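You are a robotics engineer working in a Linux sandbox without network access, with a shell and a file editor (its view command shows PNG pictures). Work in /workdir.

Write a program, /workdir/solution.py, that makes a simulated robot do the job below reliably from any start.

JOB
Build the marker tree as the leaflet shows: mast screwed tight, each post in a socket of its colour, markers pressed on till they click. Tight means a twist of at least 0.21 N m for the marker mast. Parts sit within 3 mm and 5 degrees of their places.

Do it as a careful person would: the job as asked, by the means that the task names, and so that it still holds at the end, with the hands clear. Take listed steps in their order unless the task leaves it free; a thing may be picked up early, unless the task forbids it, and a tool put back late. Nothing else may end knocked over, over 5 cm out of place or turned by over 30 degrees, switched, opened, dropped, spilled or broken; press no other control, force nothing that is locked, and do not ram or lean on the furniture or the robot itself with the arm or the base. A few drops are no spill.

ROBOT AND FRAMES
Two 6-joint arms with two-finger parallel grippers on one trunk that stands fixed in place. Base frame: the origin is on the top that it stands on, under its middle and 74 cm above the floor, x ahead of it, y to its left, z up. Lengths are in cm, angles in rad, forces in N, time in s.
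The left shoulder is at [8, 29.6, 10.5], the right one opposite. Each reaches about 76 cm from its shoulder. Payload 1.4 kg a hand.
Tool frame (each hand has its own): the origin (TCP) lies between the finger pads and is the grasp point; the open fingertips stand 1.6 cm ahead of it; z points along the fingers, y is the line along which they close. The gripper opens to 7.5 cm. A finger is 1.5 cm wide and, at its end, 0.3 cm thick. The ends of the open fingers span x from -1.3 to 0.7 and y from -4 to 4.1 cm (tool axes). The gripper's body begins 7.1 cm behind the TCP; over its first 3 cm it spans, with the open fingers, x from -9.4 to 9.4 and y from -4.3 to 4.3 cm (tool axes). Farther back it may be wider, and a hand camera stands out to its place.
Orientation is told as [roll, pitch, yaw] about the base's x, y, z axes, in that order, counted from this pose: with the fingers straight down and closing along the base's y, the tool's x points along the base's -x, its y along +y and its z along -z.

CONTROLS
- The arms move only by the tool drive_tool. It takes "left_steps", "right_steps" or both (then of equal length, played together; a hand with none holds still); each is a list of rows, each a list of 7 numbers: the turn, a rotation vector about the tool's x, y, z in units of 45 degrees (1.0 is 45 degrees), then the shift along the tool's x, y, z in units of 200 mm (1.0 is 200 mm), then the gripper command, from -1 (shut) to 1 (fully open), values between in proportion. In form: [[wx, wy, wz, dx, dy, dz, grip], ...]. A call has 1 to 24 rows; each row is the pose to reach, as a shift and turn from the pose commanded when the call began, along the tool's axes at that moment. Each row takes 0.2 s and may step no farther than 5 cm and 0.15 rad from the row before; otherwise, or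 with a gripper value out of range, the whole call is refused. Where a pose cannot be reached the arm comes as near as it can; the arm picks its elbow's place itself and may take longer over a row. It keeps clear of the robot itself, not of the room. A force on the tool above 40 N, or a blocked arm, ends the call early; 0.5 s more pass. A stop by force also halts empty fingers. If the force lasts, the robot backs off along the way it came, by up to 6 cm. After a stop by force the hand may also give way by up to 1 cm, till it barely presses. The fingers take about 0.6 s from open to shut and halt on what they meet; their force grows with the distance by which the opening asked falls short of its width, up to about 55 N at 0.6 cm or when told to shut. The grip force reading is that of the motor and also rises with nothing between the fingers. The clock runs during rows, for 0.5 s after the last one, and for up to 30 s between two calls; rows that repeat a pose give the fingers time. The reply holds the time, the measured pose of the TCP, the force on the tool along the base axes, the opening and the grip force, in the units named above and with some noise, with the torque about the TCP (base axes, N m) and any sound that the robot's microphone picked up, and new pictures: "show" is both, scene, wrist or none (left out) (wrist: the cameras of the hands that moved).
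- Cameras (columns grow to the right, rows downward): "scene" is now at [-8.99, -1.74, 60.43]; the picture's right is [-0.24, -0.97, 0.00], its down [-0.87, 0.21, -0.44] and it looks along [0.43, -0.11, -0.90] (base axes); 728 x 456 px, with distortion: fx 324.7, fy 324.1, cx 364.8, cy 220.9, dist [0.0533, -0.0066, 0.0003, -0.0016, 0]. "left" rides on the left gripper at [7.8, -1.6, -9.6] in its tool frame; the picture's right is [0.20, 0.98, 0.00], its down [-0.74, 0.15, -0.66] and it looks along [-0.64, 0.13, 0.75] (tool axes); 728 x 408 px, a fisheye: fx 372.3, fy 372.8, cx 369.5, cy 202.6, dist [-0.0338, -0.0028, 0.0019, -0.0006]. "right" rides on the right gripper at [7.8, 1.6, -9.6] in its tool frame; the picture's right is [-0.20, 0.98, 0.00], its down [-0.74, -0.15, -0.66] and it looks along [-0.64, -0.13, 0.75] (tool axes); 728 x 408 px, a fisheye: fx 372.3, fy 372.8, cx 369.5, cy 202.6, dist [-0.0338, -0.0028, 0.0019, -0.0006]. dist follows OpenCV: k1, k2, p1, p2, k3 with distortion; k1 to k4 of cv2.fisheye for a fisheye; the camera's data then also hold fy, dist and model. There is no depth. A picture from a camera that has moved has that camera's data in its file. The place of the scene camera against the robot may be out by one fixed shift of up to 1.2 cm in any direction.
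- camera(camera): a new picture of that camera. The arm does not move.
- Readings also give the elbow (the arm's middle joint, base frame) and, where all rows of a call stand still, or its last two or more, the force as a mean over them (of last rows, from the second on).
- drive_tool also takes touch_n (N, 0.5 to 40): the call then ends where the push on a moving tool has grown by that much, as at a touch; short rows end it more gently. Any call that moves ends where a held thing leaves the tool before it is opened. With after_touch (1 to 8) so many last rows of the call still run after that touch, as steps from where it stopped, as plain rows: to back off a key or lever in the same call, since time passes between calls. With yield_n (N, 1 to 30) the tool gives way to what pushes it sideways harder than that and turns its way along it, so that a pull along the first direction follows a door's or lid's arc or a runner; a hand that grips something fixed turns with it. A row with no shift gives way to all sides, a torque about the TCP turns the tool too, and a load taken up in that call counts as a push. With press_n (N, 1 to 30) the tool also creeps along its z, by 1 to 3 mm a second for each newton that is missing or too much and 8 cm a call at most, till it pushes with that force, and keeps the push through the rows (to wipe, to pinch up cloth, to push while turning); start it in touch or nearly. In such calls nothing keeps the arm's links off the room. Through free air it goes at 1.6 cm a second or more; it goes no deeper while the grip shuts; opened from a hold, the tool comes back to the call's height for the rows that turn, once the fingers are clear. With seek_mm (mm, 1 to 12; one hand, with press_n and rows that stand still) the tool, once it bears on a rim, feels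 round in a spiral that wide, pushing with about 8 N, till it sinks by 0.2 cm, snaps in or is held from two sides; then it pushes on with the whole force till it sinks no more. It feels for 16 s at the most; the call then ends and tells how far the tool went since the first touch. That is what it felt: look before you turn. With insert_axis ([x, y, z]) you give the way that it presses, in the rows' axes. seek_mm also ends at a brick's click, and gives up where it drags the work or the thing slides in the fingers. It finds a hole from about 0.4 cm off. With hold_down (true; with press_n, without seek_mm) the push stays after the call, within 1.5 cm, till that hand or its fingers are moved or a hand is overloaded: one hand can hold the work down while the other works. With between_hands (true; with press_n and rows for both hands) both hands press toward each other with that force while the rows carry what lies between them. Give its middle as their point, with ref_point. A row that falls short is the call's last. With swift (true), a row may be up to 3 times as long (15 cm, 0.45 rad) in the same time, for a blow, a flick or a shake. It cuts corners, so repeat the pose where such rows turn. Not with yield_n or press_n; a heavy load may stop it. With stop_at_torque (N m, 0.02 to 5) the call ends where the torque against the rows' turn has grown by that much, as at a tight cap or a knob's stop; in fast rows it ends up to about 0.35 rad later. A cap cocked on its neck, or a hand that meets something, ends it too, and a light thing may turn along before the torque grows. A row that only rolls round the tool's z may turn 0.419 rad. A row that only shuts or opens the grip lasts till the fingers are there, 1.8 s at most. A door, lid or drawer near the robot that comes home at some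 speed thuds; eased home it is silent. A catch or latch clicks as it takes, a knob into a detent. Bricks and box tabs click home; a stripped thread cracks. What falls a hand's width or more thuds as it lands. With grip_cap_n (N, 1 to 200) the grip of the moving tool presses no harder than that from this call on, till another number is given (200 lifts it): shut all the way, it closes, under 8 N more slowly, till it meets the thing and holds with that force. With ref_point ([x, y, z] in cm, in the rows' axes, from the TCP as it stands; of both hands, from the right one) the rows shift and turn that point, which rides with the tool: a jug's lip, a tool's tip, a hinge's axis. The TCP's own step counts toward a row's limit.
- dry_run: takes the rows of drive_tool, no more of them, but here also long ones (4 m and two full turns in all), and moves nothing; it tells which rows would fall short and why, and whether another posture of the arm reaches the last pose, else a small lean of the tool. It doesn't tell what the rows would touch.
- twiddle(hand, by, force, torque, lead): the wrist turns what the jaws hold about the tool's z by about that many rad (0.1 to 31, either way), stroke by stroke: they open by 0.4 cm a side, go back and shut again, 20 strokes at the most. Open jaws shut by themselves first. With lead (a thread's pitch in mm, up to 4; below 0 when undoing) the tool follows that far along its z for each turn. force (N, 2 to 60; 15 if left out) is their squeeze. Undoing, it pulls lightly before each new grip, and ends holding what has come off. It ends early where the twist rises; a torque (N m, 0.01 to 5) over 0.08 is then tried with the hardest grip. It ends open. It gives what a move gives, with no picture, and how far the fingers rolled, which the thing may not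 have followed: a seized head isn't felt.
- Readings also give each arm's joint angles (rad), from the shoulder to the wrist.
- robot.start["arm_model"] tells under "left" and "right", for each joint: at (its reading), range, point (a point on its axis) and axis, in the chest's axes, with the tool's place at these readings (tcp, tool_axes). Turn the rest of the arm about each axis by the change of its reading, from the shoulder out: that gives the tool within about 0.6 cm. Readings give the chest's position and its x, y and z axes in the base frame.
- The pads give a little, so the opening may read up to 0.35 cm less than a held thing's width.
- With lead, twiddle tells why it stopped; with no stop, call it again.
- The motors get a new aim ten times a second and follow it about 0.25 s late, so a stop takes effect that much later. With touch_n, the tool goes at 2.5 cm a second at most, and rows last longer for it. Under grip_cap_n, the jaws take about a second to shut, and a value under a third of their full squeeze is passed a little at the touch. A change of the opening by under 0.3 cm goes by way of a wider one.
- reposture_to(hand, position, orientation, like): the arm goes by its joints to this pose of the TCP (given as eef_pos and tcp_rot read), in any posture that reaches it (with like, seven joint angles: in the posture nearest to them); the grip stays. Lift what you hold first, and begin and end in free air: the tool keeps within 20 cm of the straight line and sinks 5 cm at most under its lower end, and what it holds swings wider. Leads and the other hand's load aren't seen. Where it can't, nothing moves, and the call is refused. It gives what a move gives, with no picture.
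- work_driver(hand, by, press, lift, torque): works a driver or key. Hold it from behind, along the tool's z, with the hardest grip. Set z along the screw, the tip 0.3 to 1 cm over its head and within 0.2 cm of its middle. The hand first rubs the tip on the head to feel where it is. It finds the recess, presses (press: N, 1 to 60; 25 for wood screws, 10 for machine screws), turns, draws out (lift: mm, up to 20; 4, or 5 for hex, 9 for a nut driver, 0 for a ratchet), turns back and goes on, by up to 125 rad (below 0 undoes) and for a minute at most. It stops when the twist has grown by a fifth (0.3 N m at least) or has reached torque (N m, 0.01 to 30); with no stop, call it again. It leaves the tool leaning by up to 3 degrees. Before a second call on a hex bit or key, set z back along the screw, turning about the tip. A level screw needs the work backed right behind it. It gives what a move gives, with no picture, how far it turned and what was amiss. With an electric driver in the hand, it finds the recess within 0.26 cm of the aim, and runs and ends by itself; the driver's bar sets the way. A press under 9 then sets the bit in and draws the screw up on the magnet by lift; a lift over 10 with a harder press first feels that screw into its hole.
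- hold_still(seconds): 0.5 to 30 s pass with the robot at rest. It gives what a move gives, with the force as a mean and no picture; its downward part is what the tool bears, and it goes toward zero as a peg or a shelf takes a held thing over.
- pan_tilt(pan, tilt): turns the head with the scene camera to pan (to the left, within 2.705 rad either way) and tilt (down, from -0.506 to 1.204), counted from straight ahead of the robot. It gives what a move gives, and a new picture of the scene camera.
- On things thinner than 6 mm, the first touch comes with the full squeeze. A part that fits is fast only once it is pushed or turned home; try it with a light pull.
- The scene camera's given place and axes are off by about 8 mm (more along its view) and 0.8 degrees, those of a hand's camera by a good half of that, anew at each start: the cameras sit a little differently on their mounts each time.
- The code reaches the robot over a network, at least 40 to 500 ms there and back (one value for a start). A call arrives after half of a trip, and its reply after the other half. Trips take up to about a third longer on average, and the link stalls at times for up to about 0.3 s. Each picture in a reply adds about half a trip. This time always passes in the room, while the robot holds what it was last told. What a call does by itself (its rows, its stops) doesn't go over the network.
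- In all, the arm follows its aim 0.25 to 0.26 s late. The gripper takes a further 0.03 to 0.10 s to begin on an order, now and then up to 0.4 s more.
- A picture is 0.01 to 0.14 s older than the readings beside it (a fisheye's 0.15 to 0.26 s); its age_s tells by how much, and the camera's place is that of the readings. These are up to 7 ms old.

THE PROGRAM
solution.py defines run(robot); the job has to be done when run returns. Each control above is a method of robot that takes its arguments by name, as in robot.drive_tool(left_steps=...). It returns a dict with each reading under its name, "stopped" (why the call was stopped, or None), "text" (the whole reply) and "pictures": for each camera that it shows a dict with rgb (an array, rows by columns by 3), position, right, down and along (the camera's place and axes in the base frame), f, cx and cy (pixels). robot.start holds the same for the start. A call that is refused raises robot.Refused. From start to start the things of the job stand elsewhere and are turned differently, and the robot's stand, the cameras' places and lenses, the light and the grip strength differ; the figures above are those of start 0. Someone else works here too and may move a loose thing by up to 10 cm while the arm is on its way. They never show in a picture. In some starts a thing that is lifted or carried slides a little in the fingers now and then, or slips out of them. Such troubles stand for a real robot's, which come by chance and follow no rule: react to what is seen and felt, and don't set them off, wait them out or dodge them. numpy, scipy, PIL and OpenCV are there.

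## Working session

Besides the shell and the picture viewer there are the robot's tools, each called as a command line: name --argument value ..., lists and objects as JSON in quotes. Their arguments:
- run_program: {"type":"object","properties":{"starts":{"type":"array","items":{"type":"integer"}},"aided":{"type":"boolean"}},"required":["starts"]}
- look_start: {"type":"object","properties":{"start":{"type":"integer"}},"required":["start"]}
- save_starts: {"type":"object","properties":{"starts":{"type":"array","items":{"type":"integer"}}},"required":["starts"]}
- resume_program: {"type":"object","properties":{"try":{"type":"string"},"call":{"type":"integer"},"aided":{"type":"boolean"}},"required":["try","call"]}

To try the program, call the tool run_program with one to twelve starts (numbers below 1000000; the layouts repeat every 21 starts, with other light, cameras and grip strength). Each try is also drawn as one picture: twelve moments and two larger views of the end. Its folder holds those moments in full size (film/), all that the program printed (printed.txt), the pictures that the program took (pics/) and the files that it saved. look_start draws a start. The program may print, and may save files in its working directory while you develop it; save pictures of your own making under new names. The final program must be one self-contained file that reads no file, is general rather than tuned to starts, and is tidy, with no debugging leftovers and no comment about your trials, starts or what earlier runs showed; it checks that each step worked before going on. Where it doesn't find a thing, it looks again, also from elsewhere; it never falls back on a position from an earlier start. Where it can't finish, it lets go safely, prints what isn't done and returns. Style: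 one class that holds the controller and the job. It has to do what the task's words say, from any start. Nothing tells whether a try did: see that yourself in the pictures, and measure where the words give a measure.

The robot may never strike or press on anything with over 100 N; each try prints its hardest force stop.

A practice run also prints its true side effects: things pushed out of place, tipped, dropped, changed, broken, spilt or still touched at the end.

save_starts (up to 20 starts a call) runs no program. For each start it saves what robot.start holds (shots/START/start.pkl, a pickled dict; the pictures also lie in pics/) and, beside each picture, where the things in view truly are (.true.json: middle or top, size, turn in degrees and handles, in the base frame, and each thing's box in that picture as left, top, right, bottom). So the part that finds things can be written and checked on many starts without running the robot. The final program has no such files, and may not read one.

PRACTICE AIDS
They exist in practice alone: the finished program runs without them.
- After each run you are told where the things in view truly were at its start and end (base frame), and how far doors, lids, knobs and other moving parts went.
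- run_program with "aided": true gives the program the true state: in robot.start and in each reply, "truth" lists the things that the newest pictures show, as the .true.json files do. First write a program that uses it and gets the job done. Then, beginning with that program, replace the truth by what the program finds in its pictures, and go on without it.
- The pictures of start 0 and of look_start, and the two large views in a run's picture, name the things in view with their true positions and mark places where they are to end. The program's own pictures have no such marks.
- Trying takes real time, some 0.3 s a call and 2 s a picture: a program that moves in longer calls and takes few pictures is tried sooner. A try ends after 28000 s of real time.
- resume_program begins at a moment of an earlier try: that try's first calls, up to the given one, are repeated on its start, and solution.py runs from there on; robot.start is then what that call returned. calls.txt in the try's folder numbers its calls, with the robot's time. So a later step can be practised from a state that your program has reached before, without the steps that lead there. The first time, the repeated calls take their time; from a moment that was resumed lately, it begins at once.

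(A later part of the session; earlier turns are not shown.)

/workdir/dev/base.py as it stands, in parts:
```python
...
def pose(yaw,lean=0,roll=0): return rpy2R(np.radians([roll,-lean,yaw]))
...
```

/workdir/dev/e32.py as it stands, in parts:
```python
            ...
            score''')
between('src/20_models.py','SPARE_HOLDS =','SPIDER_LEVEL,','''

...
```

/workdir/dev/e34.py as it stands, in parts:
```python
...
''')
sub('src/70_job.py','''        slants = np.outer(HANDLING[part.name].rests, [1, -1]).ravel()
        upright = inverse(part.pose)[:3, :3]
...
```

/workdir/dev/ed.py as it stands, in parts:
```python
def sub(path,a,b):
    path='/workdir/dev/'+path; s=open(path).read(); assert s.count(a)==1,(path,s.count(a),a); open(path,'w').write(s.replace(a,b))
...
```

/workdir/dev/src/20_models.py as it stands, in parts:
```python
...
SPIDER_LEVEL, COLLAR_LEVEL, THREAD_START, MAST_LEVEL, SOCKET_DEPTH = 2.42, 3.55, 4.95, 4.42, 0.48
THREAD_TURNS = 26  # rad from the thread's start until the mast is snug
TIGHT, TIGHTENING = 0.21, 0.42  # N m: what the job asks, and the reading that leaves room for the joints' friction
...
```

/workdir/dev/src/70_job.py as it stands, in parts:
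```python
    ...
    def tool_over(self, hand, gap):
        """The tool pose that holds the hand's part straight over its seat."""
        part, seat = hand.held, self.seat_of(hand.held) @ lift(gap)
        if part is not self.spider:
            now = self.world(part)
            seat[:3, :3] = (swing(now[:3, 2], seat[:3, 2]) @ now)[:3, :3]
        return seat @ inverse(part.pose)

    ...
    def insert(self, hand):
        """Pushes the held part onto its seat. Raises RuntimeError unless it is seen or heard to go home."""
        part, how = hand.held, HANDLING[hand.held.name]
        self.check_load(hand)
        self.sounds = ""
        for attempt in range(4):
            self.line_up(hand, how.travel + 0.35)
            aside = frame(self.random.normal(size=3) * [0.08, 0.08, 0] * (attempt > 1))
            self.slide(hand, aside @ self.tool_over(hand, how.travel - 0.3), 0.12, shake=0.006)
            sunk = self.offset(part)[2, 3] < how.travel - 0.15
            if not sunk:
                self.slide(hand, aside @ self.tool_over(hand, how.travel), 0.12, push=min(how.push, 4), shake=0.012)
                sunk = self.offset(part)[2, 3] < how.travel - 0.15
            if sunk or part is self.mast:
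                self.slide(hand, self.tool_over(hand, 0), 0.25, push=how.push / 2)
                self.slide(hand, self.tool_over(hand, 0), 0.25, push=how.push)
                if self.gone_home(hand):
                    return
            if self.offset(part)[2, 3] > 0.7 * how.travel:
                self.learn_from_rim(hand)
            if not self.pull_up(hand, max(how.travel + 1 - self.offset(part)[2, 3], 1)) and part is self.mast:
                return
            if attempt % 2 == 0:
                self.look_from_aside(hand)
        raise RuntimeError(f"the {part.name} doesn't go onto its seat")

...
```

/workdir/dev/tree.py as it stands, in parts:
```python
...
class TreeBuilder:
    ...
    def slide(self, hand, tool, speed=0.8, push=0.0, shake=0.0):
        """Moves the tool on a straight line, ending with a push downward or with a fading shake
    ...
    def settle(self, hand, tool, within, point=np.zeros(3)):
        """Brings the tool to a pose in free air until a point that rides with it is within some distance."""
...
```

```bash
cd /workdir/dev; cat src/30_core.py
```

```text
class TreeBuilder:
    """The controller and the job."""

    def __init__(self, robot):
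        self.robot = robot
        self.random = np.random.default_rng(0)
        self.cov = np.zeros((0, 0))
        self.bodies = []
        self.sounds = ""
        self.barred, self.decoys = [], []
        self.floor = 0.0
        self.wall = None
        self.snug = False
        self.cells = grid(np.arange(-40, 100, 2), np.arange(-90, 91, 2), 0)
        self.on_table = np.zeros(len(self.cells), bool)
        self.unseen = np.ones(len(self.cells))
        self.stand = self.add_body("column", COLUMN, spread=[0.6, 0.6, 0.6, 0, 0, 0])
        self.head = self.add_body("head", parent=self.stand)
        self.cameras = {"scene": self.add_body("scene", parent=self.head, spread=[0.6, 0.6, 1.0] + [0.015] * 3)}
        self.hands = [self.add_hand("left", -1), self.add_hand("right", 1)]
        self.feet = [hand.foot for hand in self.hands]
        self.base, self.rack, self.leaflet, self.block, self.spider, self.collar, self.mast, self.large = (
            self.add_part(kind) for kind in
            ("base", "rack", "leaflet", "block", "spider", "collar", "mast", "large marker"))
        self.posts = [self.add_part(colour + " post") for colour in COLOURS]
        self.small = [self.add_part("small marker") for _ in COLOURS]
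        self.markers = [self.large, *self.small]
        self.parts = [self.spider, self.collar, self.mast, *self.posts, *self.small, self.large]
        self.aim = self.hands[0], self.hands[0].q
        self.read(robot.start)

    # ------------------------------------------------------------ the estimate

    def add_body(self, name, form=None, parent=None, pose=np.eye(4), spread=np.zeros(6)):
        """A frame in the filter, with a pose in its parent and an error in its own axes."""
        first = len(self.cov)
        self.cov = block_diag(self.cov, np.diag(np.square(spread)))
        body = Record(number=len(self.bodies), name=name, shape=form, parent=parent, pose=pose, errors=None,
                      slot=slice(first, len(self.cov)), known=True)
        self.bodies.append(body)
        return body

    def add_part(self, kind):
        part = self.add_body(kind, SHAPES[kind])
        part.known, part.fallen, part.foot = False, False, np.zeros(len(MARKER_RESTS))
        return part

    def add_hand(self, name, side):
        start, home = self.robot.start, frame((6, -30 * side, 0))
        origin = self.add_body("origin", pose=home, spread=[1, 1, 0.4, 0.015, 0.015, 0])
        spread = np.r_[0.02, 0.015, 0.015, 0.045, 0.04, 0.04, [0.005] * 4, self.passing_error()]
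        hand = self.add_body(name, parent=origin, spread=spread)
        hand.foot = self.add_body("foot", FOOT, pose=home, spread=[0.15, 0.15, 0.1, 0.004, 0.004, 0.004])
        hand.side, hand.home, hand.held, hand.how, hand.opening = side, home, None, None, 7.5
        hand.trim, hand.synced = np.zeros(6), False
        hand.errors, hand.slack = np.r_[np.zeros(6), SAG, np.zeros(6)], np.zeros(6)
        hand.q = hand.command = solve_arm(side, self.read_tool(start, name))
        hand.fingers = self.add_body("fingers", parent=hand)
        mount = inverse(self.read_tool(start, name)) @ self.given_pose(start["pictures"][name])
        hand.camera = self.cameras[name] = self.add_body(name, None, hand, mount, [0.45] * 3 + [0.008] * 3)
        return hand

    @staticmethod
    def passing_error():
        """Joint errors that change from one posture to the next."""
        return np.array([0.0012, 0.0007, 0.0007, 0.0012, 0.0012, 0.0012])

    @staticmethod
    def read_tool(reply, name):
        turn = Rotation.from_euler("xyz", reply[name + "_tcp_rot"]).as_rotvec()
        return frame(reply[name + "_eef_pos"], turn) @ DOWN

    @staticmethod
    def given_pose(picture):
        axes = np.array([picture["right"], picture["down"], picture["along"]]).T
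        return frame(picture["position"], Rotation.from_matrix(axes).as_rotvec())

    def true_joints(self, hand, q):
        return q + error_terms(q) @ hand.errors + hand.slack

    def arm_shift(self, hand):
        return hand.parent.pose @ inverse(hand.home)

    def tool_at(self, hand, q):
        """Where the tool truly is at these joint readings."""
        return self.arm_shift(hand) @ links(hand.side, self.true_joints(hand, q))[-1]

    def joints_for(self, hand, tool):
        """The joint readings at which the tool truly has this pose."""
        q = solve_arm(hand.side, inverse(self.arm_shift(hand)) @ tool)
        return 2 * q - self.true_joints(hand, q - hand.errors[:6]) - hand.errors[:6]

    def world(self, body):
        return np.eye(4) if body is None else self.world(body.parent) @ body.pose

    def middle(self, body):
        return apply(self.world(body), body.shape.centre)[0]

    def motion(self, body):
        """How the body moves, as a twist about the origin, with each number in the filter."""
        if body is None:
            return np.zeros((6, len(self.cov)))
        motion = self.motion(body.parent)
        if body.errors is None:
            motion[:, body.slot] = adjoint(self.world(body))
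        else:
            twists = joint_twists(body.side, self.true_joints(body, body.q))
            motion[:, body.slot] = adjoint(self.arm_shift(body)) @ twists @ error_terms(body.q)
        return motion

    def relative(self, reference, body):
        """The body's pose in the reference, and how it moves in its own axes with the filter's numbers."""
        pose = self.world(body)
        motion = adjoint(inverse(pose)) @ (self.motion(body) - self.motion(reference))
        return inverse(self.world(reference)) @ pose, motion

    def update_hand(self, hand):
        hand.pose = inverse(hand.home) @ links(hand.side, self.true_joints(hand, hand.q))[-1]

    def nudge(self, step):
        """Moves the whole estimate by a step in the filter's numbers."""
        rigid = [body for body in self.bodies if body.errors is None]
        steps = np.array([step[body.slot] for body in rigid])
        for body, change in zip(rigid, frame(steps[:, :3], steps[:, 3:])):
            body.pose = body.pose @ change
        for hand in self.hands:
            hand.errors = hand.errors + step[hand.slot]
            self.update_hand(hand)

    def snapshot(self):
        return self.cov.copy(), [(b.parent, b.pose, b.errors, b.known) for b in self.bodies]

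    def restore(self, snapshot):
        self.cov = snapshot[0].copy()
        for body, state in zip(self.bodies, snapshot[1]):
            body.parent, body.pose, body.errors, body.known = state

    def loosen(self, body, spread, axes=None):
        """Adds doubt to a body's pose, given in the axes of a world pose or else in its own."""
        carry = np.eye(6) if axes is None else adjoint(inverse(self.world(body)) @ axes)
        self.cov[body.slot, body.slot] += carry @ np.diag(np.square(spread)) @ carry.T

    def put(self, body, parent, pose, spread, axes=None):
        """Replaces all that was known of a body's pose."""
        body.parent, body.pose, body.known = parent, pose, True
        self.cov[body.slot] = self.cov[:, body.slot] = 0
        self.loosen(body, spread, axes)

    def attach(self, body, parent):
        """Lets a body ride on another parent from now on."""
        body.pose, motion = self.relative(parent, body)
        body.parent = parent
        self.cov[body.slot] = motion @ self.cov
        self.cov[:, body.slot] = self.cov @ motion.T

    def impose(self, body, reference, spread, pose=None, axes=None):
        """Tells the filter that a body has this pose in a reference, or else the one it seems to have.
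        The spread is in the axes of a world pose or else in its own; an infinite one leaves that axis open."""
        now, motion = self.relative(reference, body)
        told = np.isfinite(spread)
        carry = (np.eye(6) if axes is None else adjoint(inverse(axes) @ self.world(body)))[told]
        motion, miss = carry @ motion, carry @ twist(inverse(now) @ (now if pose is None else pose))
        gain = self.cov @ motion.T @ inverse(motion @ self.cov @ motion.T + np.diag(np.square(spread)[told]))
        self.nudge(gain @ miss)
        self.cov -= gain @ motion @ self.cov
        self.cov = (self.cov + self.cov.T) / 2

    # ------------------------------------------------------------ talking to the robot

    def call(self, control, **arguments):
        reply = getattr(self.robot, control)(**arguments)
        if "left_eef_pos" in reply:
            self.read(reply)
        return reply

    def read(self, reply):
        self.sounds += reply.get("text", "").lower()
        for hand in self.hands:
            q = solve_arm(hand.side, self.read_tool(reply, hand.name))
            hand.slack = np.clip(hand.slack - (q - hand.q), -BACKLASH, BACKLASH)
            travel = abs(q - hand.q).max()
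            kept = np.exp(-travel / 0.5) * (0.85 if travel > 0.002 else 1)
            passing = slice(hand.slot.stop - 6, hand.slot.stop)
            self.cov[passing] *= kept
            self.cov[:, passing] *= kept
            self.cov[passing, passing] += (1 - kept ** 2) * np.diag(self.passing_error() ** 2)
            hand.errors = hand.errors * np.r_[np.ones(10), np.full(6, kept)]
            hand.q, hand.width = q, reply[hand.name + "_gripper_width"]
            hand.force = np.array(reply[hand.name + "_force"])
            hand.torque = np.array(reply[hand.name + "_torque"])
            hand.fingers.shape = finger_shape(max(hand.width, 0))
            self.update_hand(hand)

    def view_of(self, name, picture):
        if name == "scene":
            self.head.pose = self.given_pose(picture)
        image = balanced(picture["rgb"])
        even = image * np.clip(110 / cv2.GaussianBlur(image.mean(2) + 1, (0, 0), 10), 0.8, 2.5)[..., None]
        smooth = cv2.GaussianBlur(even, (0, 0), 1.5)
        slopes = np.dstack([cv2.Sobel(smooth, cv2.CV_32F, 1, 0), cv2.Sobel(smooth, cv2.CV_32F, 0, 1)]) / 8
        camera = self.cameras[name]
        camera.lens = Record(focal=np.array([picture["f"], picture["fy"]]), size=np.array(image.shape[1::-1]),
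                             centre=np.array([picture["cx"], picture["cy"]]), dist=np.array(picture["dist"], float),
                             fisheye=picture["model"] == "fisheye")
        return Record(camera=camera, lens=camera.lens, image=image, even=even, slopes=slopes, hues=hues(image), scores={})

    def picture(self, name):
        return self.view_of(name, self.call("camera", camera=name)["pictures"][name])

    # ------------------------------------------------------------ fitting outlines

    def arm_beads(self, hand, q, width, true=True):
        """World beads (x, y, z, radius) of the links, the hand and the fingers at joint readings:
        where they truly are, or else where the robot's controller takes them to be."""
        poses = self.arm_shift(hand) @ links(hand.side, self.true_joints(hand, q)) if true else links(hand.side, q)
        groups = [(poses[link], beads) for link, beads in LINK_BEADS.items()]
        groups += [(poses[-1], hand_beads(hand.side, width)), (poses[-1], finger_beads(width))]
        return [self.moved_beads(pose, beads) for pose, beads in groups]

    @staticmethod
    def moved_beads(pose, beads):
        centres = apply(pose, beads[:, :3])
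        return np.concatenate([centres, np.broadcast_to(beads[:, 3:], centres.shape[:-1] + (1,))], -1)

    def arm_hit(self, hand, eye, rays, groups=5):
        """How far each unit ray from eye goes before it meets an arm, or its first groups of beads."""
        beads = np.vstack(self.arm_beads(hand, hand.q, hand.width)[:groups])
        along = rays @ (beads[:, :3] - eye).T
        hit = (along > 0) & (norm(beads[:, :3] - eye) ** 2 - along ** 2 < beads[:, 3] ** 2)
        return np.where(hit, along - beads[:, 3], np.inf).min(1)

    def cast(self, camera, rays):
        """Depth, material and body number of what rays in the camera's axes should meet; else the table."""
        pose = self.world(camera)
        eye, rays = pose[:3, 3], rays @ pose[:3, :3].T
        depth = np.min([self.arm_hit(hand, eye, rays, 3 if hand.camera is camera else 5) for hand in self.hands], 0)
        material, owner = np.isfinite(depth) * MATERIAL_INDEX["robot"], np.full(len(rays), -1)
        for body in self.bodies:
            if body.shape is None or not body.known:
                continue
            back = inverse(self.world(body))
            start = apply(back, eye)[0]
            sight, turned = body.shape.centre - start, rays @ back[:3, :3].T
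            near = np.flatnonzero(sight @ sight - (turned @ sight) ** 2 < body.shape.radius ** 2)
            for solid in body.shape.solids if len(near) else ():
                reach = first_hit(solid, start, turned[near])
                closer = reach < depth[near]
                hit = near[closer]
                depth[hit], material[hit], owner[hit] = reach[closer], MATERIAL_INDEX[solid.material], body.number
        return depth, material, owner

    def edges(self, view, body):
        """The pieces of a body's outline that the picture should show clearly, or None if too few."""
        pose, motion = self.relative(view.camera, body)
        lens, centre = view.lens, apply(pose, body.shape.centre)[0]
        if centre[2] < -body.shape.radius:
            return None
        eye, step = inverse(pose)[:3, 3], 4 * norm(centre) / lens.focal[0]
        local, pieces = np.hstack([outline(solid, eye, step) for solid in body.shape.solids])
        points, pieces = apply(pose, local), pieces @ pose[:3, :3].T
        across = np.cross(unit(points), unit(pieces))
        keep = in_picture(lens, points) & (norm(across) > 0.2)
        if keep.sum() < 10:
            return None
        local, points, pieces, across = local[keep], points[keep], pieces[keep], unit(across[keep])
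        aside = np.array([-1.5, -0.15, 0.15, 1.5])[:, None, None] * across / lens.focal[0]
        rays = unit(unit(points) + aside)
        depth, material, owner = (a.reshape(4, -1) for a in self.cast(view.camera, rays.reshape(-1, 3)))
        if body.parent in self.hands and body in self.parts:
            material[(material == 0) & self.beyond_table(view.camera, rays)] = MATERIAL_INDEX["room"]
            for free, held in IN_HAND.items():
                material[(owner == body.number) & (material == MATERIAL_INDEX[free])] = MATERIAL_INDEX[held]
        contrasts = CONTRAST[material[0], material[3]]
        keep = ((material[0] == material[1]) & (material[2] == material[3]) & contrasts.any(1)
                & (depth[1:3].min(0) > norm(points) - 0.4) & (owner[1:3] == body.number).any(0))
        if keep.sum() < 10:
            return None
        local, points, pieces, across = local[keep], points[keep], pieces[keep], across[keep]
        pixels = project(lens, points)
        flow = np.stack([project(lens, points + 1e-3 * axis) - pixels for axis in pose[:3, :3].T], -1) / 1e-3
        along = project(lens, points + pieces) - pixels
        normals = unit(along[:, ::-1] * [-1, 1])
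        normals *= np.sign(np.sum((project(lens, points + 0.01 * across) - pixels) * normals, 1))[:, None]
        mine = owner[:, keep] == body.number
        return Record(pixels=pixels, normals=normals, contrasts=contrasts[keep], motion=motion, range=norm(centre),
                      share=np.minimum(norm(along) / 4, 1), outward=mine[1].astype(float) - mine[2],
                      sight=unit(body.shape.centre - eye), flow=np.concatenate([flow, np.cross(local[:, None], flow)], -1))

    def rough_fit(self, view, edges, modes):
        """Tries many poses within the doubt; gives the best one as weights of the modes."""
        some = self.random.permutation(len(edges.pixels))[:100]
        flow = edges.flow[some] @ edges.motion @ modes
        across = np.einsum("na,nak->nk", edges.normals[some], flow)
        variances, axes = np.linalg.eigh(across.T @ across / len(some))
        wide = variances > 0.6 ** 2
        if not wide.any():
            return np.zeros(modes.shape[1])
        count = int(min(3 * np.prod(1 + 1.5 * np.sqrt(variances[wide])), 40000))
        trials = unit(self.random.normal(size=(count, wide.sum())))
        trials = 3.5 * trials * self.random.random((count, 1)) ** (1 / wide.sum()) @ axes[:, wide].T
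        expected = (edges.normals[some, :, None] * edges.contrasts[some, None]).reshape(-1, 6).astype(np.float32)

        def merit(weights):
            pixels = edges.pixels[some] + (weights @ flow.reshape(-1, flow.shape[-1]).T).reshape(len(weights), -1, 2)
            rise = np.einsum("tnc,nc->tn", pixel_values(view.slopes, pixels), expected)
            return np.clip(rise, -4, 8).mean(1) - 0.04 * norm(weights) ** 2

        for jitter in (2.0, 1.0, 0.0):
            merits = np.concatenate([merit(part) for part in np.array_split(trials, 1 + len(trials) // 3000)])
            best = trials[np.argsort(-merits)[:10]]
            noise = self.random.normal(size=(20, *best.shape[:1], wide.sum())) * np.minimum(jitter / np.sqrt(variances[wide]), 0.5)
            trials = np.vstack([best, *(best + noise @ axes[:, wide].T)])
        return best[0]

    def fit(self, view, body, least=0.55):
        """Fits a body to the picture. Gives the share of its outline that was found, or None if it is
        out of view. The estimate changes only if that share is high enough."""
        edges = self.edges(view, body)
        if edges is None:
            return None
        before = self.snapshot()
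        variances, axes = np.linalg.eigh(edges.motion @ self.cov @ edges.motion.T)
        real = variances > 1e-10
        modes = self.cov @ edges.motion.T @ axes[:, real] / np.sqrt(variances[real])
        count = modes.shape[1]
        weights = np.r_[self.rough_fit(view, edges, modes), np.zeros(8)]
        self.nudge(modes @ weights[:count])
        for reach in (4, 2):
            edges = self.edges(view, body)
            if edges is None:
                self.restore(before)
                return None
            offsets, strength = nearest_edges(view.even, edges.pixels, edges.normals, edges.contrasts, reach)
            slope = np.einsum("na,nak->nk", edges.normals, edges.flow)
            model_error = np.r_[np.full(3, 0.01 + 0.0005 * edges.range), np.full(3, 0.002)]
            depth_error = edges.sight * 0.4 * (body.parent in self.hands and body in self.parts)
            rows = np.c_[slope @ edges.motion @ modes, slope * model_error, slope[:, :3] @ depth_error, 0.3 * edges.outward]
            start = weights[:count].copy()
            target = offsets + rows[:, :count] @ start
            for scale in reach * np.array([0.8, 0.5, 0.35, 0.3, 0.3]):
                trust = edges.share * strength / (1 + ((target - rows @ weights) / scale) ** 2) ** 2 / 0.8 ** 2
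                information = rows.T @ (rows * trust[:, None]) + np.eye(count + 8)
                weights = np.linalg.solve(information, rows.T @ (trust * target))
            self.nudge(modes @ (weights[:count] - start))
        score = np.average((abs(target - rows @ weights) < 1) & (strength > 0), weights=edges.share)
        view.scores[body.number] = score
        if score < least or norm(weights[:count]) > 5.5:
            self.restore(before)
            return min(score, least - 0.01)
        self.cov -= modes @ (np.eye(count) - inverse(information)[:count, :count]) @ modes.T
        self.cov = (self.cov + self.cov.T) / 2
        return score
```

```bash
cd /workdir/dev; python - <<'E'
from ed import *
sub('src/70_job.py','''            if sunk or part is self.mast:
                self.slide(hand, self.tool_over(hand, 0), 0.25, push=how.push / 2)
                self.slide(hand, self.tool_over(hand, 0), 0.25, push=how.push)
''','''            if sunk and part is self.spider:
                self.settle(hand, self.tool_over(hand, KEY_HEIGHT + 0.45), 0.085, part.pose[:3, 3])
                self.slide(hand, aside @ self.tool_over(hand, KEY_HEIGHT - 0.35), 0.12, shake=0.006)
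            if sunk or part is self.mast:
                self.slide(hand, self.tool_over(hand, 0), 0.25, push=how.push / 2)
                with suppress(RuntimeError):
                    self.slide(hand, self.tool_over(hand, 0), 0.25, push=how.push)
''')
sub('src/20_models.py','''THREAD_TURNS = 26''','''KEY_HEIGHT = 0.8  # of the square key over the spider's seat
THREAD_TURNS = 26''')
E
grep -n "pic 116" -B12 -A14 ../runs/030_start43/trace.txt | cut -c1-200; cat v5.py; sed -n 1,245p src/40_find.py
```

```text
617-[433 1123s]       pic 113 right fing:90 rack:68 foot:56 sm32:99
618-[434 1126s]       slide  miss [-0.01 -0.14  0.1 ] F [ 0.5 -0.4  1.8] w 3.43 
619-[435 1130s]       slide {'shake': 0.008} miss [ 0.02  0.   -0.02] F [ 0.9 -0.6  0. ] w 3.43 
620-[436 1130s]       pic 114 right fing:88 rack:82 foot:0 sm32:99
621-[437 1134s]       slide {'shake': 0.008} miss [ 0.02 -0.03 -0.02] F [1.3 1.7 0.2] w 3.43 
622-[439 1138s]     slide  miss [-0.04  0.15 -0.13] F [ 0.5  0.8 -0.5] w 1.69 
623-[440 1138s]     pic 115 right sm32:99 fing:88 rack:73 foot:0
624-[440 1138s]       held [-0.4  -0.02  1.81] [ 0.21 -0.   -0.98]   E[-0.  0. -0.] t0/0 E[-0.1  0.1 -0. ] t0/0
625-[440 1138s]   carry righ
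626-[440 1138s]     travel righ [ 0.84  0.1   1.63  1.39  1.72 -1.84]
627-[443 1152s]     -> True cpu 0.3
628-[443 1152s]   insert righ
629:[444 1152s]     pic 116 right fing:89 base:63 rack:99 foot:90 spid:94 mast:89 rp21:99 bp22:76 yp23:99 bp25:99 yp26:96 lm20:85 sm29:99 sm30:99
630-[444 1152s]       held [-0.4  -0.02  1.81] [ 0.21 -0.   -0.98] off [ 0.26 -0.1   2.43] tilt 0.3 sd [0.04 0.04 0.05]  E[-0.1  0.  -0. ] t0/0 E[-0.1  0.  -0. ] t0/0
631-[444 1152s]     RAISE the small marker can't be made out in the fingers
632-[444 1152s] recover
633-[444 1152s] mount sm32
634-[444 1152s]   carry righ
635-[444 1152s]     travel righ [0.39 0.09 1.63 1.38 1.32 1.91]
636-[447 1166s]     -> True cpu 0.2
637-[447 1166s]   insert righ
638-[448 1166s]     pic 117 right sm32:89 fing:91 base:72 rack:99 foot:91 spid:96 mast:74 coll:49 rp21:92 bp22:99 bp25:96 yp26:99 sm29:99 sm30:99 sm31:99
639-[448 1166s]       held [-0.41 -0.02  1.81] [ 0.21 -0.   -0.98] off [ 0.01 -0.01  2.42] tilt 0.3 sd [0.03 0.03 0.05]  E[-0.   0.1  0. ] t0/0 E[-0.1  0.  -0. ] t0/0
640-[448 1166s]     line_up righ 1.07
641-[449 1171s]       slide {'shake': 0.008} miss [ 0.   -0.03 -0.08] F [0.1 0.6 0.9] w 1.69 off [ 0.03 -0.    0.99] tilt 0.2 sd [0.04 0.04 0.05]
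642-[450 1171s]       pic 118 right sm32:70 fing:91 base:79 rack:98 foot:91 spid:97 mast:78 coll:46 rp21:99 bp22:97 bp25:96 yp26:99 sm29:99 sm30:99 sm31:99
643-[450 1171s]         held [-0.41 -0.02  1.81] [ 0.21 -0.   -0.98] off [ 0.02 -0.02  0.98] tilt 0.2 sd [0.03 0.03 0.05]  E[-0.   0.1 -0.1] t0/0 E[-0.1  0.1 -0. ] t0/0
# v5.py run:pic:body[:halfx] ... crop around a body, without and with overlay
from dbg import *
ims=[]
for a in sys.argv[1:]:
    run,n,part,*h=a.split(':'); b,v=load(run,n); b.see(v); body=b.bodies[int(part)]; h=int(h[0]) if h else 120
    for dots in (False,True): ims.append(cv2.resize(around(b,v,body,(h,h*2//3),int(np.ceil(360/h)),dots),(720,480),interpolation=cv2.INTER_AREA))
    print(a,{b.bodies[i].name+str(i):int(s*99) for i,s in v.scores.items()})
sheet(ims,2)
    # ------------------------------------------------------------ finding things

    def see(self, view):
        """Fits all known things to a picture; if none fits, once more with less trust in the arm."""
        hand = view.camera.parent
        if hand in self.hands:
            self.fit(view, hand.fingers, 0.7)
        self.fit_things(view)
        scores = [score for number, score in view.scores.items() if self.bodies[number].parent is not hand]
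        if hand in self.hands and scores and max(scores) < 0.5:
            passing = slice(hand.slot.stop - 6, hand.slot.stop)
            self.cov[passing, passing] += np.diag((3 * self.passing_error()) ** 2)
            self.fit_things(view)
        return view

    def fit_things(self, view):
        for body in (self.base, self.rack, *self.feet, self.spider, self.mast, self.collar, *self.posts, *self.markers):
            if body.known:
                least = 0.45 if norm(self.relative(view.camera, body)[0][:3, 3]) < 16 else 0.6
                score = self.fit(view, body, least)
                if score is not None and score < 0.8 and body.parent is None and self.prop_height(body, body.pose) > 1:
                    self.try_leanings(view, body)
                if body in self.markers and body.parent is None and self.shown(view, body, least):
                    self.note_foot(view, body)

    def shown(self, view, body, least=0.6):
        return view.scores.get(body.number, 0) >= least

    def note_foot(self, view, marker):
        """Adds up the evidence for each way that a marker's black foot may point, and follows the best.
        Black doesn't count where the ball's own shade may cause it, so only a lifted marker proves upright."""
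        globe, foot = marker.shape.solids
        camera, centre = self.world(view.camera), apply(self.world(marker), globe.centre)[0]
        eye, across = camera[:3, 3] - centre, np.linspace(-1.5, 1.5, 25) * globe.radius
        rays = unit(apply(swing(UP, unit(eye)), grid(across, across, 0)) - eye)
        seen, lifted = rays @ camera[:3, :3], marker.parent is not None
        _, material, owner = self.cast(view.camera, seen)
        clear = in_picture(view.lens, seen, 1) & ((material == 0) | np.isin(owner, [marker.number, self.rack.number]))
        clear = cv2.erode(clear.reshape(25, 25).astype(np.uint8), np.ones((3, 3))).ravel() > 0
        if clear.sum() < 150:
            return
        behind = first_hit(globe, eye + globe.centre, rays)
        beneath = norm((eye - rays * (globe.radius + eye[2]) / rays[:, 2:])[:, :2]) < 1.3 * globe.radius * (not lifted)
        shade = np.where(np.isfinite(behind), lifted | (eye[2] + rays[:, 2] * behind < 0.45 * globe.radius), beneath)
        brightness = pixel_values(view.image, project(view.lens, seen)).mean(1)
        nearby = cv2.dilate((brightness * clear).reshape(25, 25), cv2.getStructuringElement(cv2.MORPH_ELLIPSE, (7, 7)))
        brightness /= (nearby.ravel() + np.percentile(brightness[clear], 70)) / 2 + 1
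        dark = np.minimum(np.interp(brightness, [0.43, 0.58, 0.68, 0.83], [1, 0, 0, -1]), ~shade) * clear
        areas = [first_hit(foot, eye @ rest[:3, :3] + globe.centre, rays @ rest[:3, :3]) < behind for rest in MARKER_RESTS]
        areas[0] &= lifted
        marker.foot = marker.foot + np.array(areas) @ dark * min(1, 25 / norm(eye)) ** 2
        best = MARKER_RESTS[np.argmax(marker.foot + 8 * (np.arange(len(MARKER_RESTS)) == 0))]
        if best[:3, 2] @ self.world(marker)[:3, 2] < 0.95:
            pose = frame(centre) @ best @ frame(-globe.centre)
            if lifted:
                marker.pose = inverse(self.world(marker.parent)) @ pose
            else:
                self.try_pose(view, marker, self.rest_of(marker, pose))

    def table_outline(self):
        return cv2.convexHull(self.cells[self.on_table, :2].astype(np.float32))[:, 0]

    def inside_table(self, points):
        """How far points lie inside the part of the table that has been seen."""
        corners = self.table_outline()
        inward = unit(np.roll(corners, -1, 0) - corners)[:, ::-1] * [-1, 1]
        return np.min(points[..., :2] @ inward.T - np.sum(corners * inward, 1), -1)

    def beyond_table(self, camera, rays, margin=0):
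        """Which rays in a camera's axes miss the table."""
        pose = self.world(camera)
        rays = rays @ pose[:3, :3].T
        return self.inside_table(pose[:3, 3] + rays * pose[2, 3] / np.maximum(-rays[..., 2:], 0.01)) < -margin

    def note_table(self, view):
        """Notes which cells show table and which have now been looked at."""
        points = apply(inverse(self.world(view.camera)), self.cells)
        chosen = np.flatnonzero(in_picture(view.lens, points) & (norm(points) < 3 * self.world(view.camera)[2, 3]))
        points = points[chosen]
        clear = self.cast(view.camera, unit(points))[0] > norm(points) - 3
        plain = cv2.erode(view.hues["table"].astype(np.uint8), np.ones((5, 5)))
        _, labels, stats, _ = cv2.connectedComponentsWithStats(plain)
        wide = (stats[:, cv2.CC_STAT_AREA] > 3000)[labels] & (plain > 0)
        self.on_table[chosen[clear & pixel_values(wide, project(view.lens, points))]] = True
        self.unseen[chosen[clear]] *= 1 - self.chance(norm(points[clear]))

    @staticmethod
    def chance(distances):
        """How likely a small thing is to be noticed from so far."""
        return np.clip(1.05 - distances / 200, 0, 0.9)

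    def ground(self, points):
        """Height of what a thing at these places stands on."""
        height = np.zeros(points.shape[:-1])
        for board in (self.rack, self.block):
            if board.known:
                local = apply(inverse(self.world(board)), points * [1, 1, 0] + 0.3 * UP)
                height[distance(board.shape.solids[0], local).reshape(height.shape) < 0] = 0.585
        return height

    def taken_pixels(self, view):
        """Where the picture shows the robot or a thing that is accounted for."""
        width, height = view.lens.size
        pixels = grid(np.arange(1, height, 3), np.arange(1, width, 3), 0)[:, 1::-1]
        _, material, owner = self.cast(view.camera, unproject(view.lens, pixels))
        doubtful = [part.number for part in self.parts if part.known and view.scores.get(part.number, 1) < 0.4]
        taken = (material > 0) & ~np.isin(owner, [self.rack.number, self.block.number, *doubtful])
        taken = taken.astype(np.uint8) + np.isin(owner, [foot.number for foot in self.feet])
        taken = cv2.resize(taken.reshape(len(range(1, height, 3)), -1), (width, height), interpolation=cv2.INTER_NEAREST)
        return (taken == 1) | (taken == 2) & view.hues["black"]

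    def likeness(self, view, taken, name, poses):
        """How well the hues of the picture agree with a thing at each pose."""
        seen, shares = inverse(self.world(view.camera)) @ poses, []
        for hue, points in PROBES[name].items():
            points = apply(seen, points)
            pixels = project(view.lens, points)
            hidden = pixel_values(taken, pixels) | ~in_picture(view.lens, points, 1)
            shares.append(np.where(hidden, 0.5, pixel_values(view.hues[hue], pixels)).mean(1))
        return np.prod(np.array(shares) + 0.02, 0) ** (1 / len(shares))

    def guesses(self, view, body):
        """Poses at which the hues suggest a thing, best first."""
        taken, camera = self.taken_pixels(view), self.world(view.camera)
        hue, anchors = next(iter(PROBES[body.name].items()))
        pixels = np.argwhere(view.hues[hue] & ~taken)[:, ::-1]
        if len(pixels) < 3:
            return []
        rays = unproject(view.lens, pixels)
        rays = rays[~self.beyond_table(view.camera, rays, 15)] @ camera[:3, :3].T
        rays = rays[rays[:, 2] < -0.3]
        if len(rays) < 3:
            return []
        count = min(150 * len(rays), 15000)
        rests = [np.eye(4), LYING.get(body.name, np.eye(4)) if body.fallen else np.eye(4)]
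        poses = spin(self.random.uniform(-np.pi, np.pi, count)) @ self.random.choice(rests, count)
        rays, anchors = self.random.choice(rays, count), apply(poses, self.random.choice(anchors, count)[:, None])[:, 0]
        places = camera[:3, 3] - anchors + rays * (anchors[:, 2:] - camera[2, 3]) / rays[:, 2:]
        if body in self.parts:
            places += rays * self.ground(places + anchors)[:, None] / rays[:, 2:]
        poses = frame(places) @ poses
        scores = self.likeness(view, taken, body.name, poses) * (self.inside_table(places) > -3)
        found, size = [], body.shape.radius
        while len(found) < 8 and scores.max() > 0.5:
            best = poses[scores.argmax()]
            scores[norm(poses[:, :2, 3] - best[:2, 3]) < min(1.3 * size, 4)] = 0
            for step in (0.2, 0.1, 0.05, 0.03):
                jitter = self.random.normal(size=(200, 3)) * step * [size / 2, size / 2, 1]
                jitter[0] = 0
                trials = frame(best[:3, 3] + jitter * [1, 1, 0], jitter * UP) @ frame(-best[:3, 3]) @ best
                merits = self.likeness(view, taken, body.name, trials)
                good = trials[merits > merits.max() - 0.02]
                best = good[norm(good[:, :3] - good[:, :3].mean(0)).sum(1).argmin()]
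            found.append((merits.max(), best))
        return [pose for merit, pose in sorted(found, key=lambda pair: -pair[0]) if merit > 0.68]

    def lay(self, body, pose, doubt, turn_doubt):
        """Assumes that a thing rests at about this pose."""
        lying = tilt(pose) > 0.5
        turning = lying or body not in self.parts or body is self.spider
        slant = (0.12 if body in self.markers else 0.04) if lying else 0.003 if body in self.parts else 0
        middle = apply(pose, body.shape.centre)[0] if lying else pose[:3, 3]
        by_board = body in self.parts and self.ground(middle + ring(1.5, 0)).any()
        prop = self.prop_height(body, pose)
        height, slant = max(0.25 if by_board else 0.1 if lying else 0.015, 0.4 * prop), slant + 0.07 * prop
        self.put(body, None, pose, [doubt, doubt, height, slant, slant, turn_doubt * turning], frame(middle))

    def prop_height(self, part, pose):
        """How high the things reach on which a fallen mast or post may have come to lean."""
        if part.name not in LYING or tilt(pose) < 0.5:
            return 0
        heights = np.array([0.5, 1.8, 3.0])
        points = apply(pose, part.shape.beads[:, :3]) * [1, 1, 0] + heights[:, None, None] * UP
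        gaps = np.min([distance(solid, apply(inverse(self.world(body)), points)) for body in self.obstacles()
                       if body is not part for solid in body.shape.solids], 0)
        return np.max(heights * (gaps.min(1) < 0.7))

    def try_leanings(self, view, part):
        """Fits a fallen part anew at other slants, as it looks much the same if it leans on something."""
        pose, before = self.world(part), self.snapshot()
        pivot = apply(pose, 1.5 * UP)[0]
        axis = unit(np.cross(pose[:3, 2], self.world(view.camera)[:3, 3] - pivot))
        fits = [(view.scores[part.number], before)]
        for leaning in frame(pivot, np.outer([-0.25, 0.25, 0.5, 0.75], axis)) @ frame(-pivot) @ pose:
            score = self.try_pose(view, part, leaning) * (underside(part.shape, part.pose) > -0.5)
            fits.append((score - 0.06, self.snapshot()))
            self.restore(before)
        view.scores[part.number], best = max(fits, key=lambda pair: pair[0])
        self.restore(best)

    def try_pose(self, view, body, pose):
        """Fits a thing from a guess that was made in this picture."""
        self.lay(body, pose, 6, 0.5)
        sight = pose[:3, 3] - self.world(view.camera)[:3, 3]
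        doubt = 0.003 * norm(sight) + 0.04 * body.shape.radius
        self.impose(body, view.camera, [doubt, doubt] + [np.inf] * 4, axes=frame(pose[:3, 3]) @ swing(UP, unit(sight)))
        self.impose(body, view.camera, [np.inf] * 5 + [0.12 if body in self.markers else 0.06], axes=frame(pose[:3, 3]))
        return self.fit(view, body, 0.4 if body is self.leaflet else 0.6) or 0

    def find(self, view, body):
        """Looks for a thing anywhere in a picture."""
        before, best = self.snapshot(), (0, None)
        for pose in self.guesses(view, body):
            score = self.try_pose(view, body, pose)
            if score >= (0.4 if body is self.leaflet else 0.6) and score > best[0] + 0.05 and self.plausible(view, body):
                best = score, self.snapshot()
            self.restore(before)
        view.scores[body.number] = best[0]
        if best[1] is None:
            return False
        self.restore(best[1])
        if body in self.markers:
            self.note_foot(view, body)
        if body is self.rack:
            for post, cup in zip(self.posts, CUPS):
                self.put(post, self.rack, frame((*cup, 0.7)), [0.03, 0.03, 0.02, 0.015, 0.015, 0])
        return True

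    def plausible(self, view, body):
        """Rules out things that are found in another one or where a closer look has found nothing twice,
        and tells apart the pale round things, whose outlines are much alike from afar."""
        centre = self.middle(body)
        for other in self.parts:
            if other.known and other is not body and other.name == body.name and self.shown(view, other):
                if norm(self.middle(other) - centre) < 1.2:
                    return False
        if sum(norm(decoy - centre) < 2.5 for decoy in self.decoys) > 1:
            return False
        if body is self.base:
            apart = min(distance(foot.shape.solids[0], apply(inverse(foot.pose), centre))[0] for foot in self.feet)
            return apart > 3 and self.shown(view, body, 0.7)
        if body is self.block:
            return self.rack.known and norm(centre - self.middle(self.rack)) > 20
        if body not in (self.collar, *self.markers):
            along = apply(self.relative(view.camera, body)[0], body.shape.beads[:, :3])
            return tilt(body.pose) < 0.5 or np.mean(self.cast(view.camera, unit(along))[2] == body.number) > 0.7
        seen = self.relative(view.camera, body)[0]
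        sight = apply(seen, body.shape.solids[0].centre)[0]
        face = seen @ lift(0.87) if body is self.collar else frame(sight) @ swing(UP, unit(sight))
        probes = [apply(seen, points) for points in PROBES[body.name].values()]
        probes += [apply(face, ring(radius, 0)) for radius in (0.15, 0.32 * HANDLING[body.name].width)]
        pale, ground, middle, rim = (np.median(pixel_values(view.image, project(view.lens, points)).sum(1)) for points in probes)
        if body is self.collar:
            return middle < 0.95 * rim and pale > 1.3 * ground
        return middle > 0.95 * rim and pale > 0.95 * ground and self.shown(view, body, 0.7)
```

```bash
cd /workdir/dev; ./mk.sh; rm -f a.png; OMP_NUM_THREADS=1 python v5.py 030_start43:116:32 030_start43:118:32; cat dbg.py | head -40; grep -n "CONTRAST\|IN_HAND\|MATERIAL" src/10_geometry.py src/20_models.py
```

```text
030_start43:116:32 {'fingers11': 89, 'base13': 65, 'rack14': 99, 'foot10': 90, 'spider17': 94, 'mast19': 87, 'red post21': 99, 'blue post22': 69, 'yellow post23': 99, 'blue post25': 99, 'yellow post26': 96, 'large marker20': 85, 'small marker29': 99, 'small marker30': 99}
030_start43:118:32 {'fingers11': 89, 'base13': 75, 'rack14': 95, 'foot10': 91, 'spider17': 96, 'mast19': 80, 'collar18': 51, 'red post21': 99, 'blue post22': 96, 'blue post25': 96, 'yellow post26': 99, 'small marker29': 99, 'small marker30': 99, 'small marker31': 99, 'small marker32': 70}
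import sys,pickle,time; sys.path.insert(0,'/workdir/dev')
from tree import *
np.set_printoptions(precision=3,suppress=True,linewidth=170)
def sheet(ims,cols,name='/workdir/dev/a.png'):
    ims=list(ims)
    while len(ims)%cols: ims.append(np.zeros_like(ims[0]))
    cv2.imwrite(name,np.vstack([np.hstack(ims[i:i+cols]) for i in range(0,len(ims),cols)])[...,::-1])
def draw(b,view,f=1,beads=False,roi=None,bodies=None):
    im=cv2.resize(view.image.clip(0,255).astype(np.uint8),None,fx=f,fy=f,interpolation=cv2.INTER_CUBIC)
    for body in (bodies if bodies is not None else b.bodies):
        if body.shape is not None and body.known:
            e=b.edges(view,body)
            if e is not None:
                for u in e.pixels: cv2.circle(im,tuple(int(x) for x in ((u+.5)*f-.5)*16),10,(255,0,255),-1,cv2.LINE_AA,4)
    if beads:
        back=inverse(b.world(view.camera))
        for h in b.hands:
            if h.camera is view.camera: continue
            B=np.vstack(b.arm_beads(h,h.q,h.width))
            for body in (b.stand,h.parent): B=np.vstack([B,b.moved_beads(b.world(body),body.shape.beads)]) if body is b.stand else B
            for x in B:
                c=apply(back,x[:3])[0]
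                if c[2]>x[3]:
                    P=outline(ball('robot',x[3],c),np.zeros(3),0.01)[0]
                    if (unit(P)[:,2]>.35).all(): cv2.polylines(im,[(project(view.lens,P)*f).astype(np.int32)],True,(255,255,0),1,cv2.LINE_AA)
    return im if roi is None else im[int(roi[1]*f):int(roi[3]*f),int(roi[0]*f):int(roi[2]*f)]
def sd(b,ref,body):
    T,J=b.relative(ref,body); return np.sqrt(np.diag(J@b.cov@J.T))
def load(run,n):
    d,name,p=pickle.load(open(f'/workdir/runs/{run}/v/{n}.pkl','rb')); b=TreeBuilder.__new__(TreeBuilder); b.__dict__.update(d)
    for x in b.bodies:
        if x.name in SHAPES: x.shape=SHAPES[x.name]
    p=dict(p); p['rgb']=cv2.imdecode(p['rgb'],1); return b,b.view_of(name,p)
def around(b,v,body,half=(90,60),f=4,dots=True):
    c=project(v.lens,apply(b.relative(v.camera,body)[0],body.shape.centre))[0]
    x=int(np.clip(c[0]-half[0],0,v.lens.size[0]-2*half[0])); y=int(np.clip(c[1]-half[1],0,v.lens.size[1]-2*half[1]))
    return draw(b,v,f,roi=(x,y,x+2*half[0],y+2*half[1]),bodies=None if dots else [])
def ck(run,name):
    b=TreeBuilder.__new__(TreeBuilder); b.__dict__.update(pickle.load(open(f'/workdir/runs/{run}/ck_{name}.pkl','rb'))); return b
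src/20_models.py:168:MATERIALS = {  # colours once the table is balanced to its own; None for what has no sure colour
src/20_models.py:173:MATERIAL_INDEX = {name: index for index, name in enumerate(MATERIALS)}
src/20_models.py:174:IN_HAND = {"grey": "shaded", "foot": "black"}  # what a marker's materials look like when it is held
src/20_models.py:179:    if MATERIALS[first] is None or MATERIALS[second] is None:
src/20_models.py:181:    change = np.subtract(MATERIALS[second], MATERIALS[first], dtype=float)
src/20_models.py:189:CONTRAST = np.array([[contrast(first, second) for second in MATERIALS] for first in MATERIALS])
src/20_models.py:234:    gain = MATERIALS["table"] / np.median(table, 0) if len(table) > 500 else np.ones(3)
src/20_models.py:245:    light = total * (sums[..., 1] + 0.01) / (sums[..., 0] + 0.01 * sum(MATERIALS["table"]))
```

View /workdir/dev/a.png

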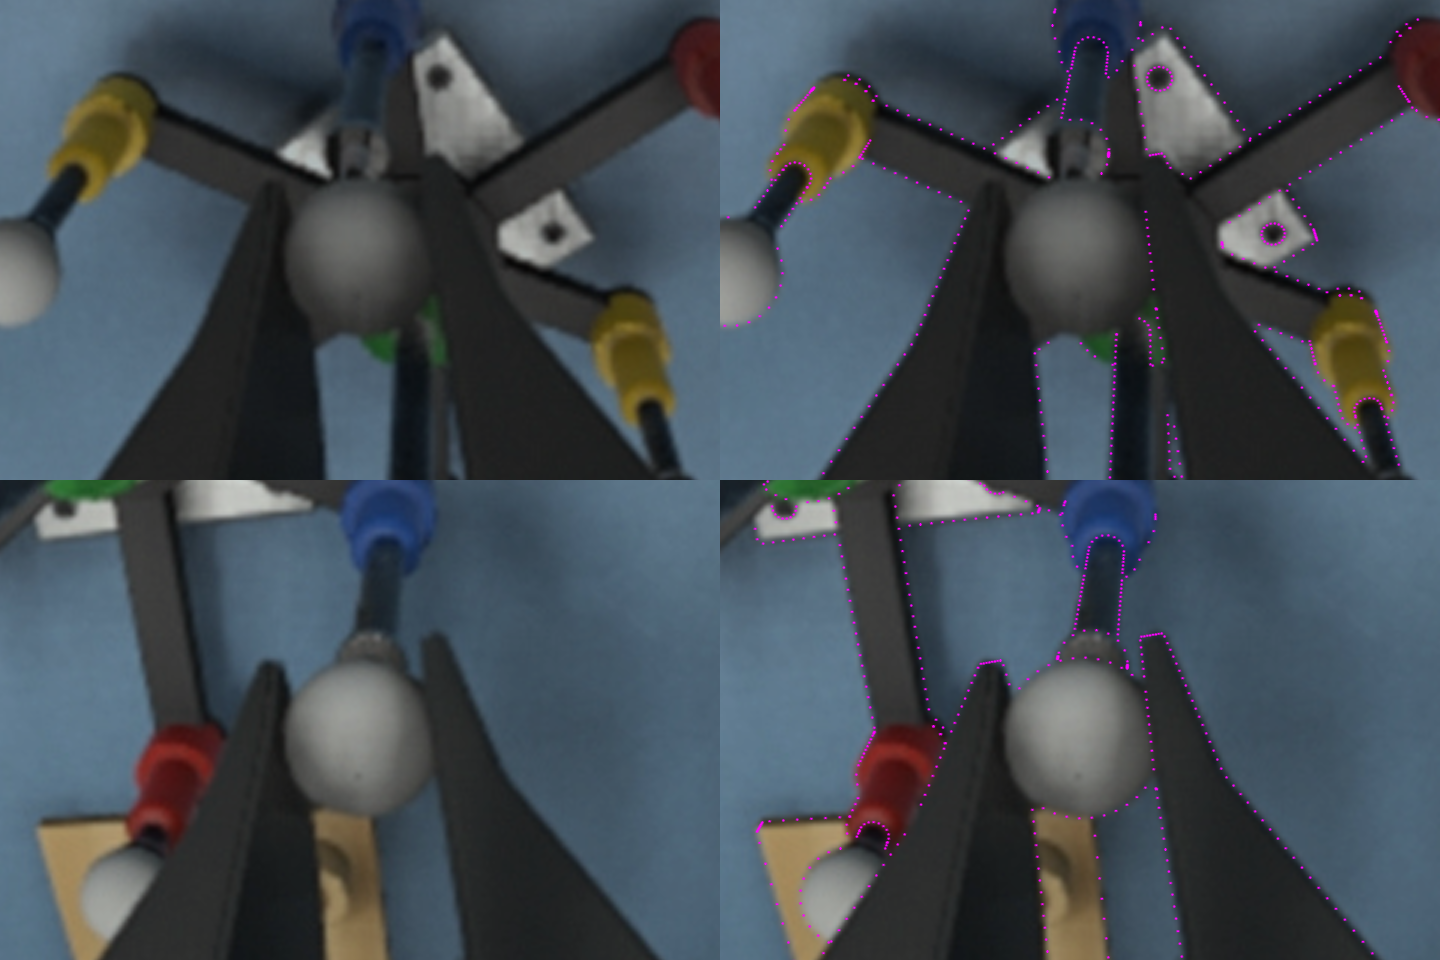

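```bash
cd /workdir/dev; sed -n 165,270p src/20_models.py
```

```text
# ---------------------------------------------------------------- pictures

MATERIALS = {  # colours once the table is balanced to its own; None for what has no sure colour
    "table": (88, 113, 132), "red": (135, 42, 38), "yellow": (165, 140, 38), "blue": (46, 68, 130),
    "green": (48, 95, 54), "black": (48, 48, 48), "wood": (163, 140, 100), "steel": (132, 132, 132),
    "grey": (132, 132, 132), "white": (180, 180, 178), "hole": (15, 15, 15), "bore": (50, 70, 90),
    "shaded": (60, 60, 60), "room": (125, 125, 125), "gap": None, "plug": None, "robot": None, "foot": None}
MATERIAL_INDEX = {name: index for index, name in enumerate(MATERIALS)}
IN_HAND = {"grey": "shaded", "foot": "black"}  # what a marker's materials look like when it is held


def contrast(first, second):
    """Colour direction of an edge between two materials, with little weight on their shading."""
    if MATERIALS[first] is None or MATERIALS[second] is None:
        return np.zeros(3)
    change = np.subtract(MATERIALS[second], MATERIALS[first], dtype=float)
    hue = change - change.mean()
    if norm(hue) > 25:
        pale = {first, second} & {"steel", "grey", "white", "shaded"} and "bore" not in (first, second)
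        change = hue + change.mean() * (0 if pale else 0.35)
    return unit(change) * (norm(change) > 25)


CONTRAST = np.array([[contrast(first, second) for second in MATERIALS] for first in MATERIALS])


def project(lens, points):
    """Pixels of points in the camera's axes."""
    k = lens.dist
    if lens.fisheye:
        out = norm(points[..., :2]) + 1e-12
        angle = np.arctan2(out, points[..., 2])
        flat = points[..., :2] * (angle * np.polyval([k[3], k[2], k[1], k[0], 1], angle ** 2) / out)[..., None]
    else:
        x, y = np.moveaxis(points[..., :2] / np.maximum(points[..., 2:], 0.3 * norm(points)[..., None]), -1, 0)
        r2 = x * x + y * y
        gain = np.polyval([k[4], k[1], k[0], 1], r2)
        flat = np.stack([x * gain + 2 * k[2] * x * y + k[3] * (r2 + 2 * x * x),
                         y * gain + 2 * k[3] * x * y + k[2] * (r2 + 2 * y * y)], -1)
    return flat * lens.focal + lens.centre


def unproject(lens, pixels):
    """Unit rays of pixels in the camera's axes."""
    flat = ((np.asarray(pixels, float) - lens.centre) / lens.focal).reshape(-1, 1, 2)
    undistort = cv2.fisheye.undistortPoints if lens.fisheye else cv2.undistortPoints
    flat = undistort(flat, np.eye(3), lens.dist).reshape(-1, 2)
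    return unit(np.c_[flat, np.ones(len(flat))])


def in_picture(lens, points, border=6):
    pixels = project(lens, points)
    inside = np.all((pixels > border) & (pixels < lens.size - 1 - border), -1)
    return inside & (unit(points)[..., 2] > 0.5)


def pixel_values(image, pixels):
    """Values at the nearest pixels."""
    height, width = image.shape[:2]
    column, row = np.moveaxis(np.clip(pixels + 0.5, 0, [width - 1, height - 1]).astype(int), -1, 0)
    return image.reshape(height * width, *image.shape[2:])[row * width + column]


def balanced(rgb):
    """The picture with its colours scaled so that the table has its usual one."""
    pixels = rgb.reshape(-1, 3)[::7].astype(np.float32)
    red, green, blue = pixels.T
    table = pixels[(blue > 1.22 * red) & (green > 1.08 * red) & (blue > 1.05 * green) & (blue > 50)]
    gain = MATERIALS["table"] / np.median(table, 0) if len(table) > 500 else np.ones(3)
    return rgb * gain.astype(np.float32)


def hues(image):
    """Masks of the hues by which things are looked for."""
    red, green, blue = cv2.split(cv2.GaussianBlur(image, (0, 0), 0.6))
    total = red + green + blue + 15
    warm, leafy = (red - blue) / total, (green - (red + blue) / 2) / total
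    bluish = (abs(warm + 0.125) < 0.055) & (abs(leafy - 0.005) < 0.025) & (total > 150)
    sums = cv2.blur(np.dstack([total * bluish, bluish]).astype(np.float32), (41, 41))
    light = total * (sums[..., 1] + 0.01) / (sums[..., 0] + 0.01 * sum(MATERIALS["table"]))
    masks = {"red": (leafy < -0.06) & (warm > 0.15), "yellow": (leafy > 0.06) & (warm > 0.15),
             "blue": (leafy < -0.02) & (warm < -0.1), "green": (leafy > 0.11) & (warm < 0.1),
             "wood": (abs(warm - 0.17) < 0.09) & (abs(leafy - 0.03) < 0.03),
             "pale": (abs(warm) < 0.065) & (abs(leafy) < 0.03) & (light > 0.82),
             "black": (light < 0.75) & (abs(leafy) < 0.06), "table": bluish & (light > 0.6)}
    return {**masks, "not table": ~masks["table"], "ground": masks["table"] | masks["wood"]}


def nearest_edges(image, pixels, normals, contrasts, reach):
    """Offset along each normal to the best edge of the expected contrast, and its strength from 0 to 1."""
    offsets = np.arange(-reach - 1.5, reach + 1.51, 0.5)
    line = pixels[:, None] + offsets[:, None] * normals[:, None]
    along = normals[:, None, ::-1] * [-0.7, 0.7]
    colours = sum(cv2.remap(image, (line + side * along).astype(np.float32), None, cv2.INTER_CUBIC,
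                            borderMode=cv2.BORDER_REPLICATE) for side in (-1, 0, 1)) / 3
    profile = np.einsum("noc,nc->no", colours, contrasts)
    rise = profile[:, 4:] - profile[:, :-4]
    before, here, after, offsets = rise[:, :-2], rise[:, 1:-1], rise[:, 2:], offsets[3:-3]
    score = np.where((here >= before) & (here > after), here, 0) * np.exp(-(offsets / (reach + 0.7)) ** 2)
    best = np.arange(len(score)), score.argmax(1)
    bend = np.minimum(before[best] - 2 * here[best] + after[best], -1e-6)
    found = (score[best] > 0) & (here[best] > 7)
    offset = offsets[best[1]] + 0.25 * (before[best] - after[best]) / bend
    return np.where(found, offset, 0), np.where(found, np.minimum(here[best] / 25, 1), 0)
```

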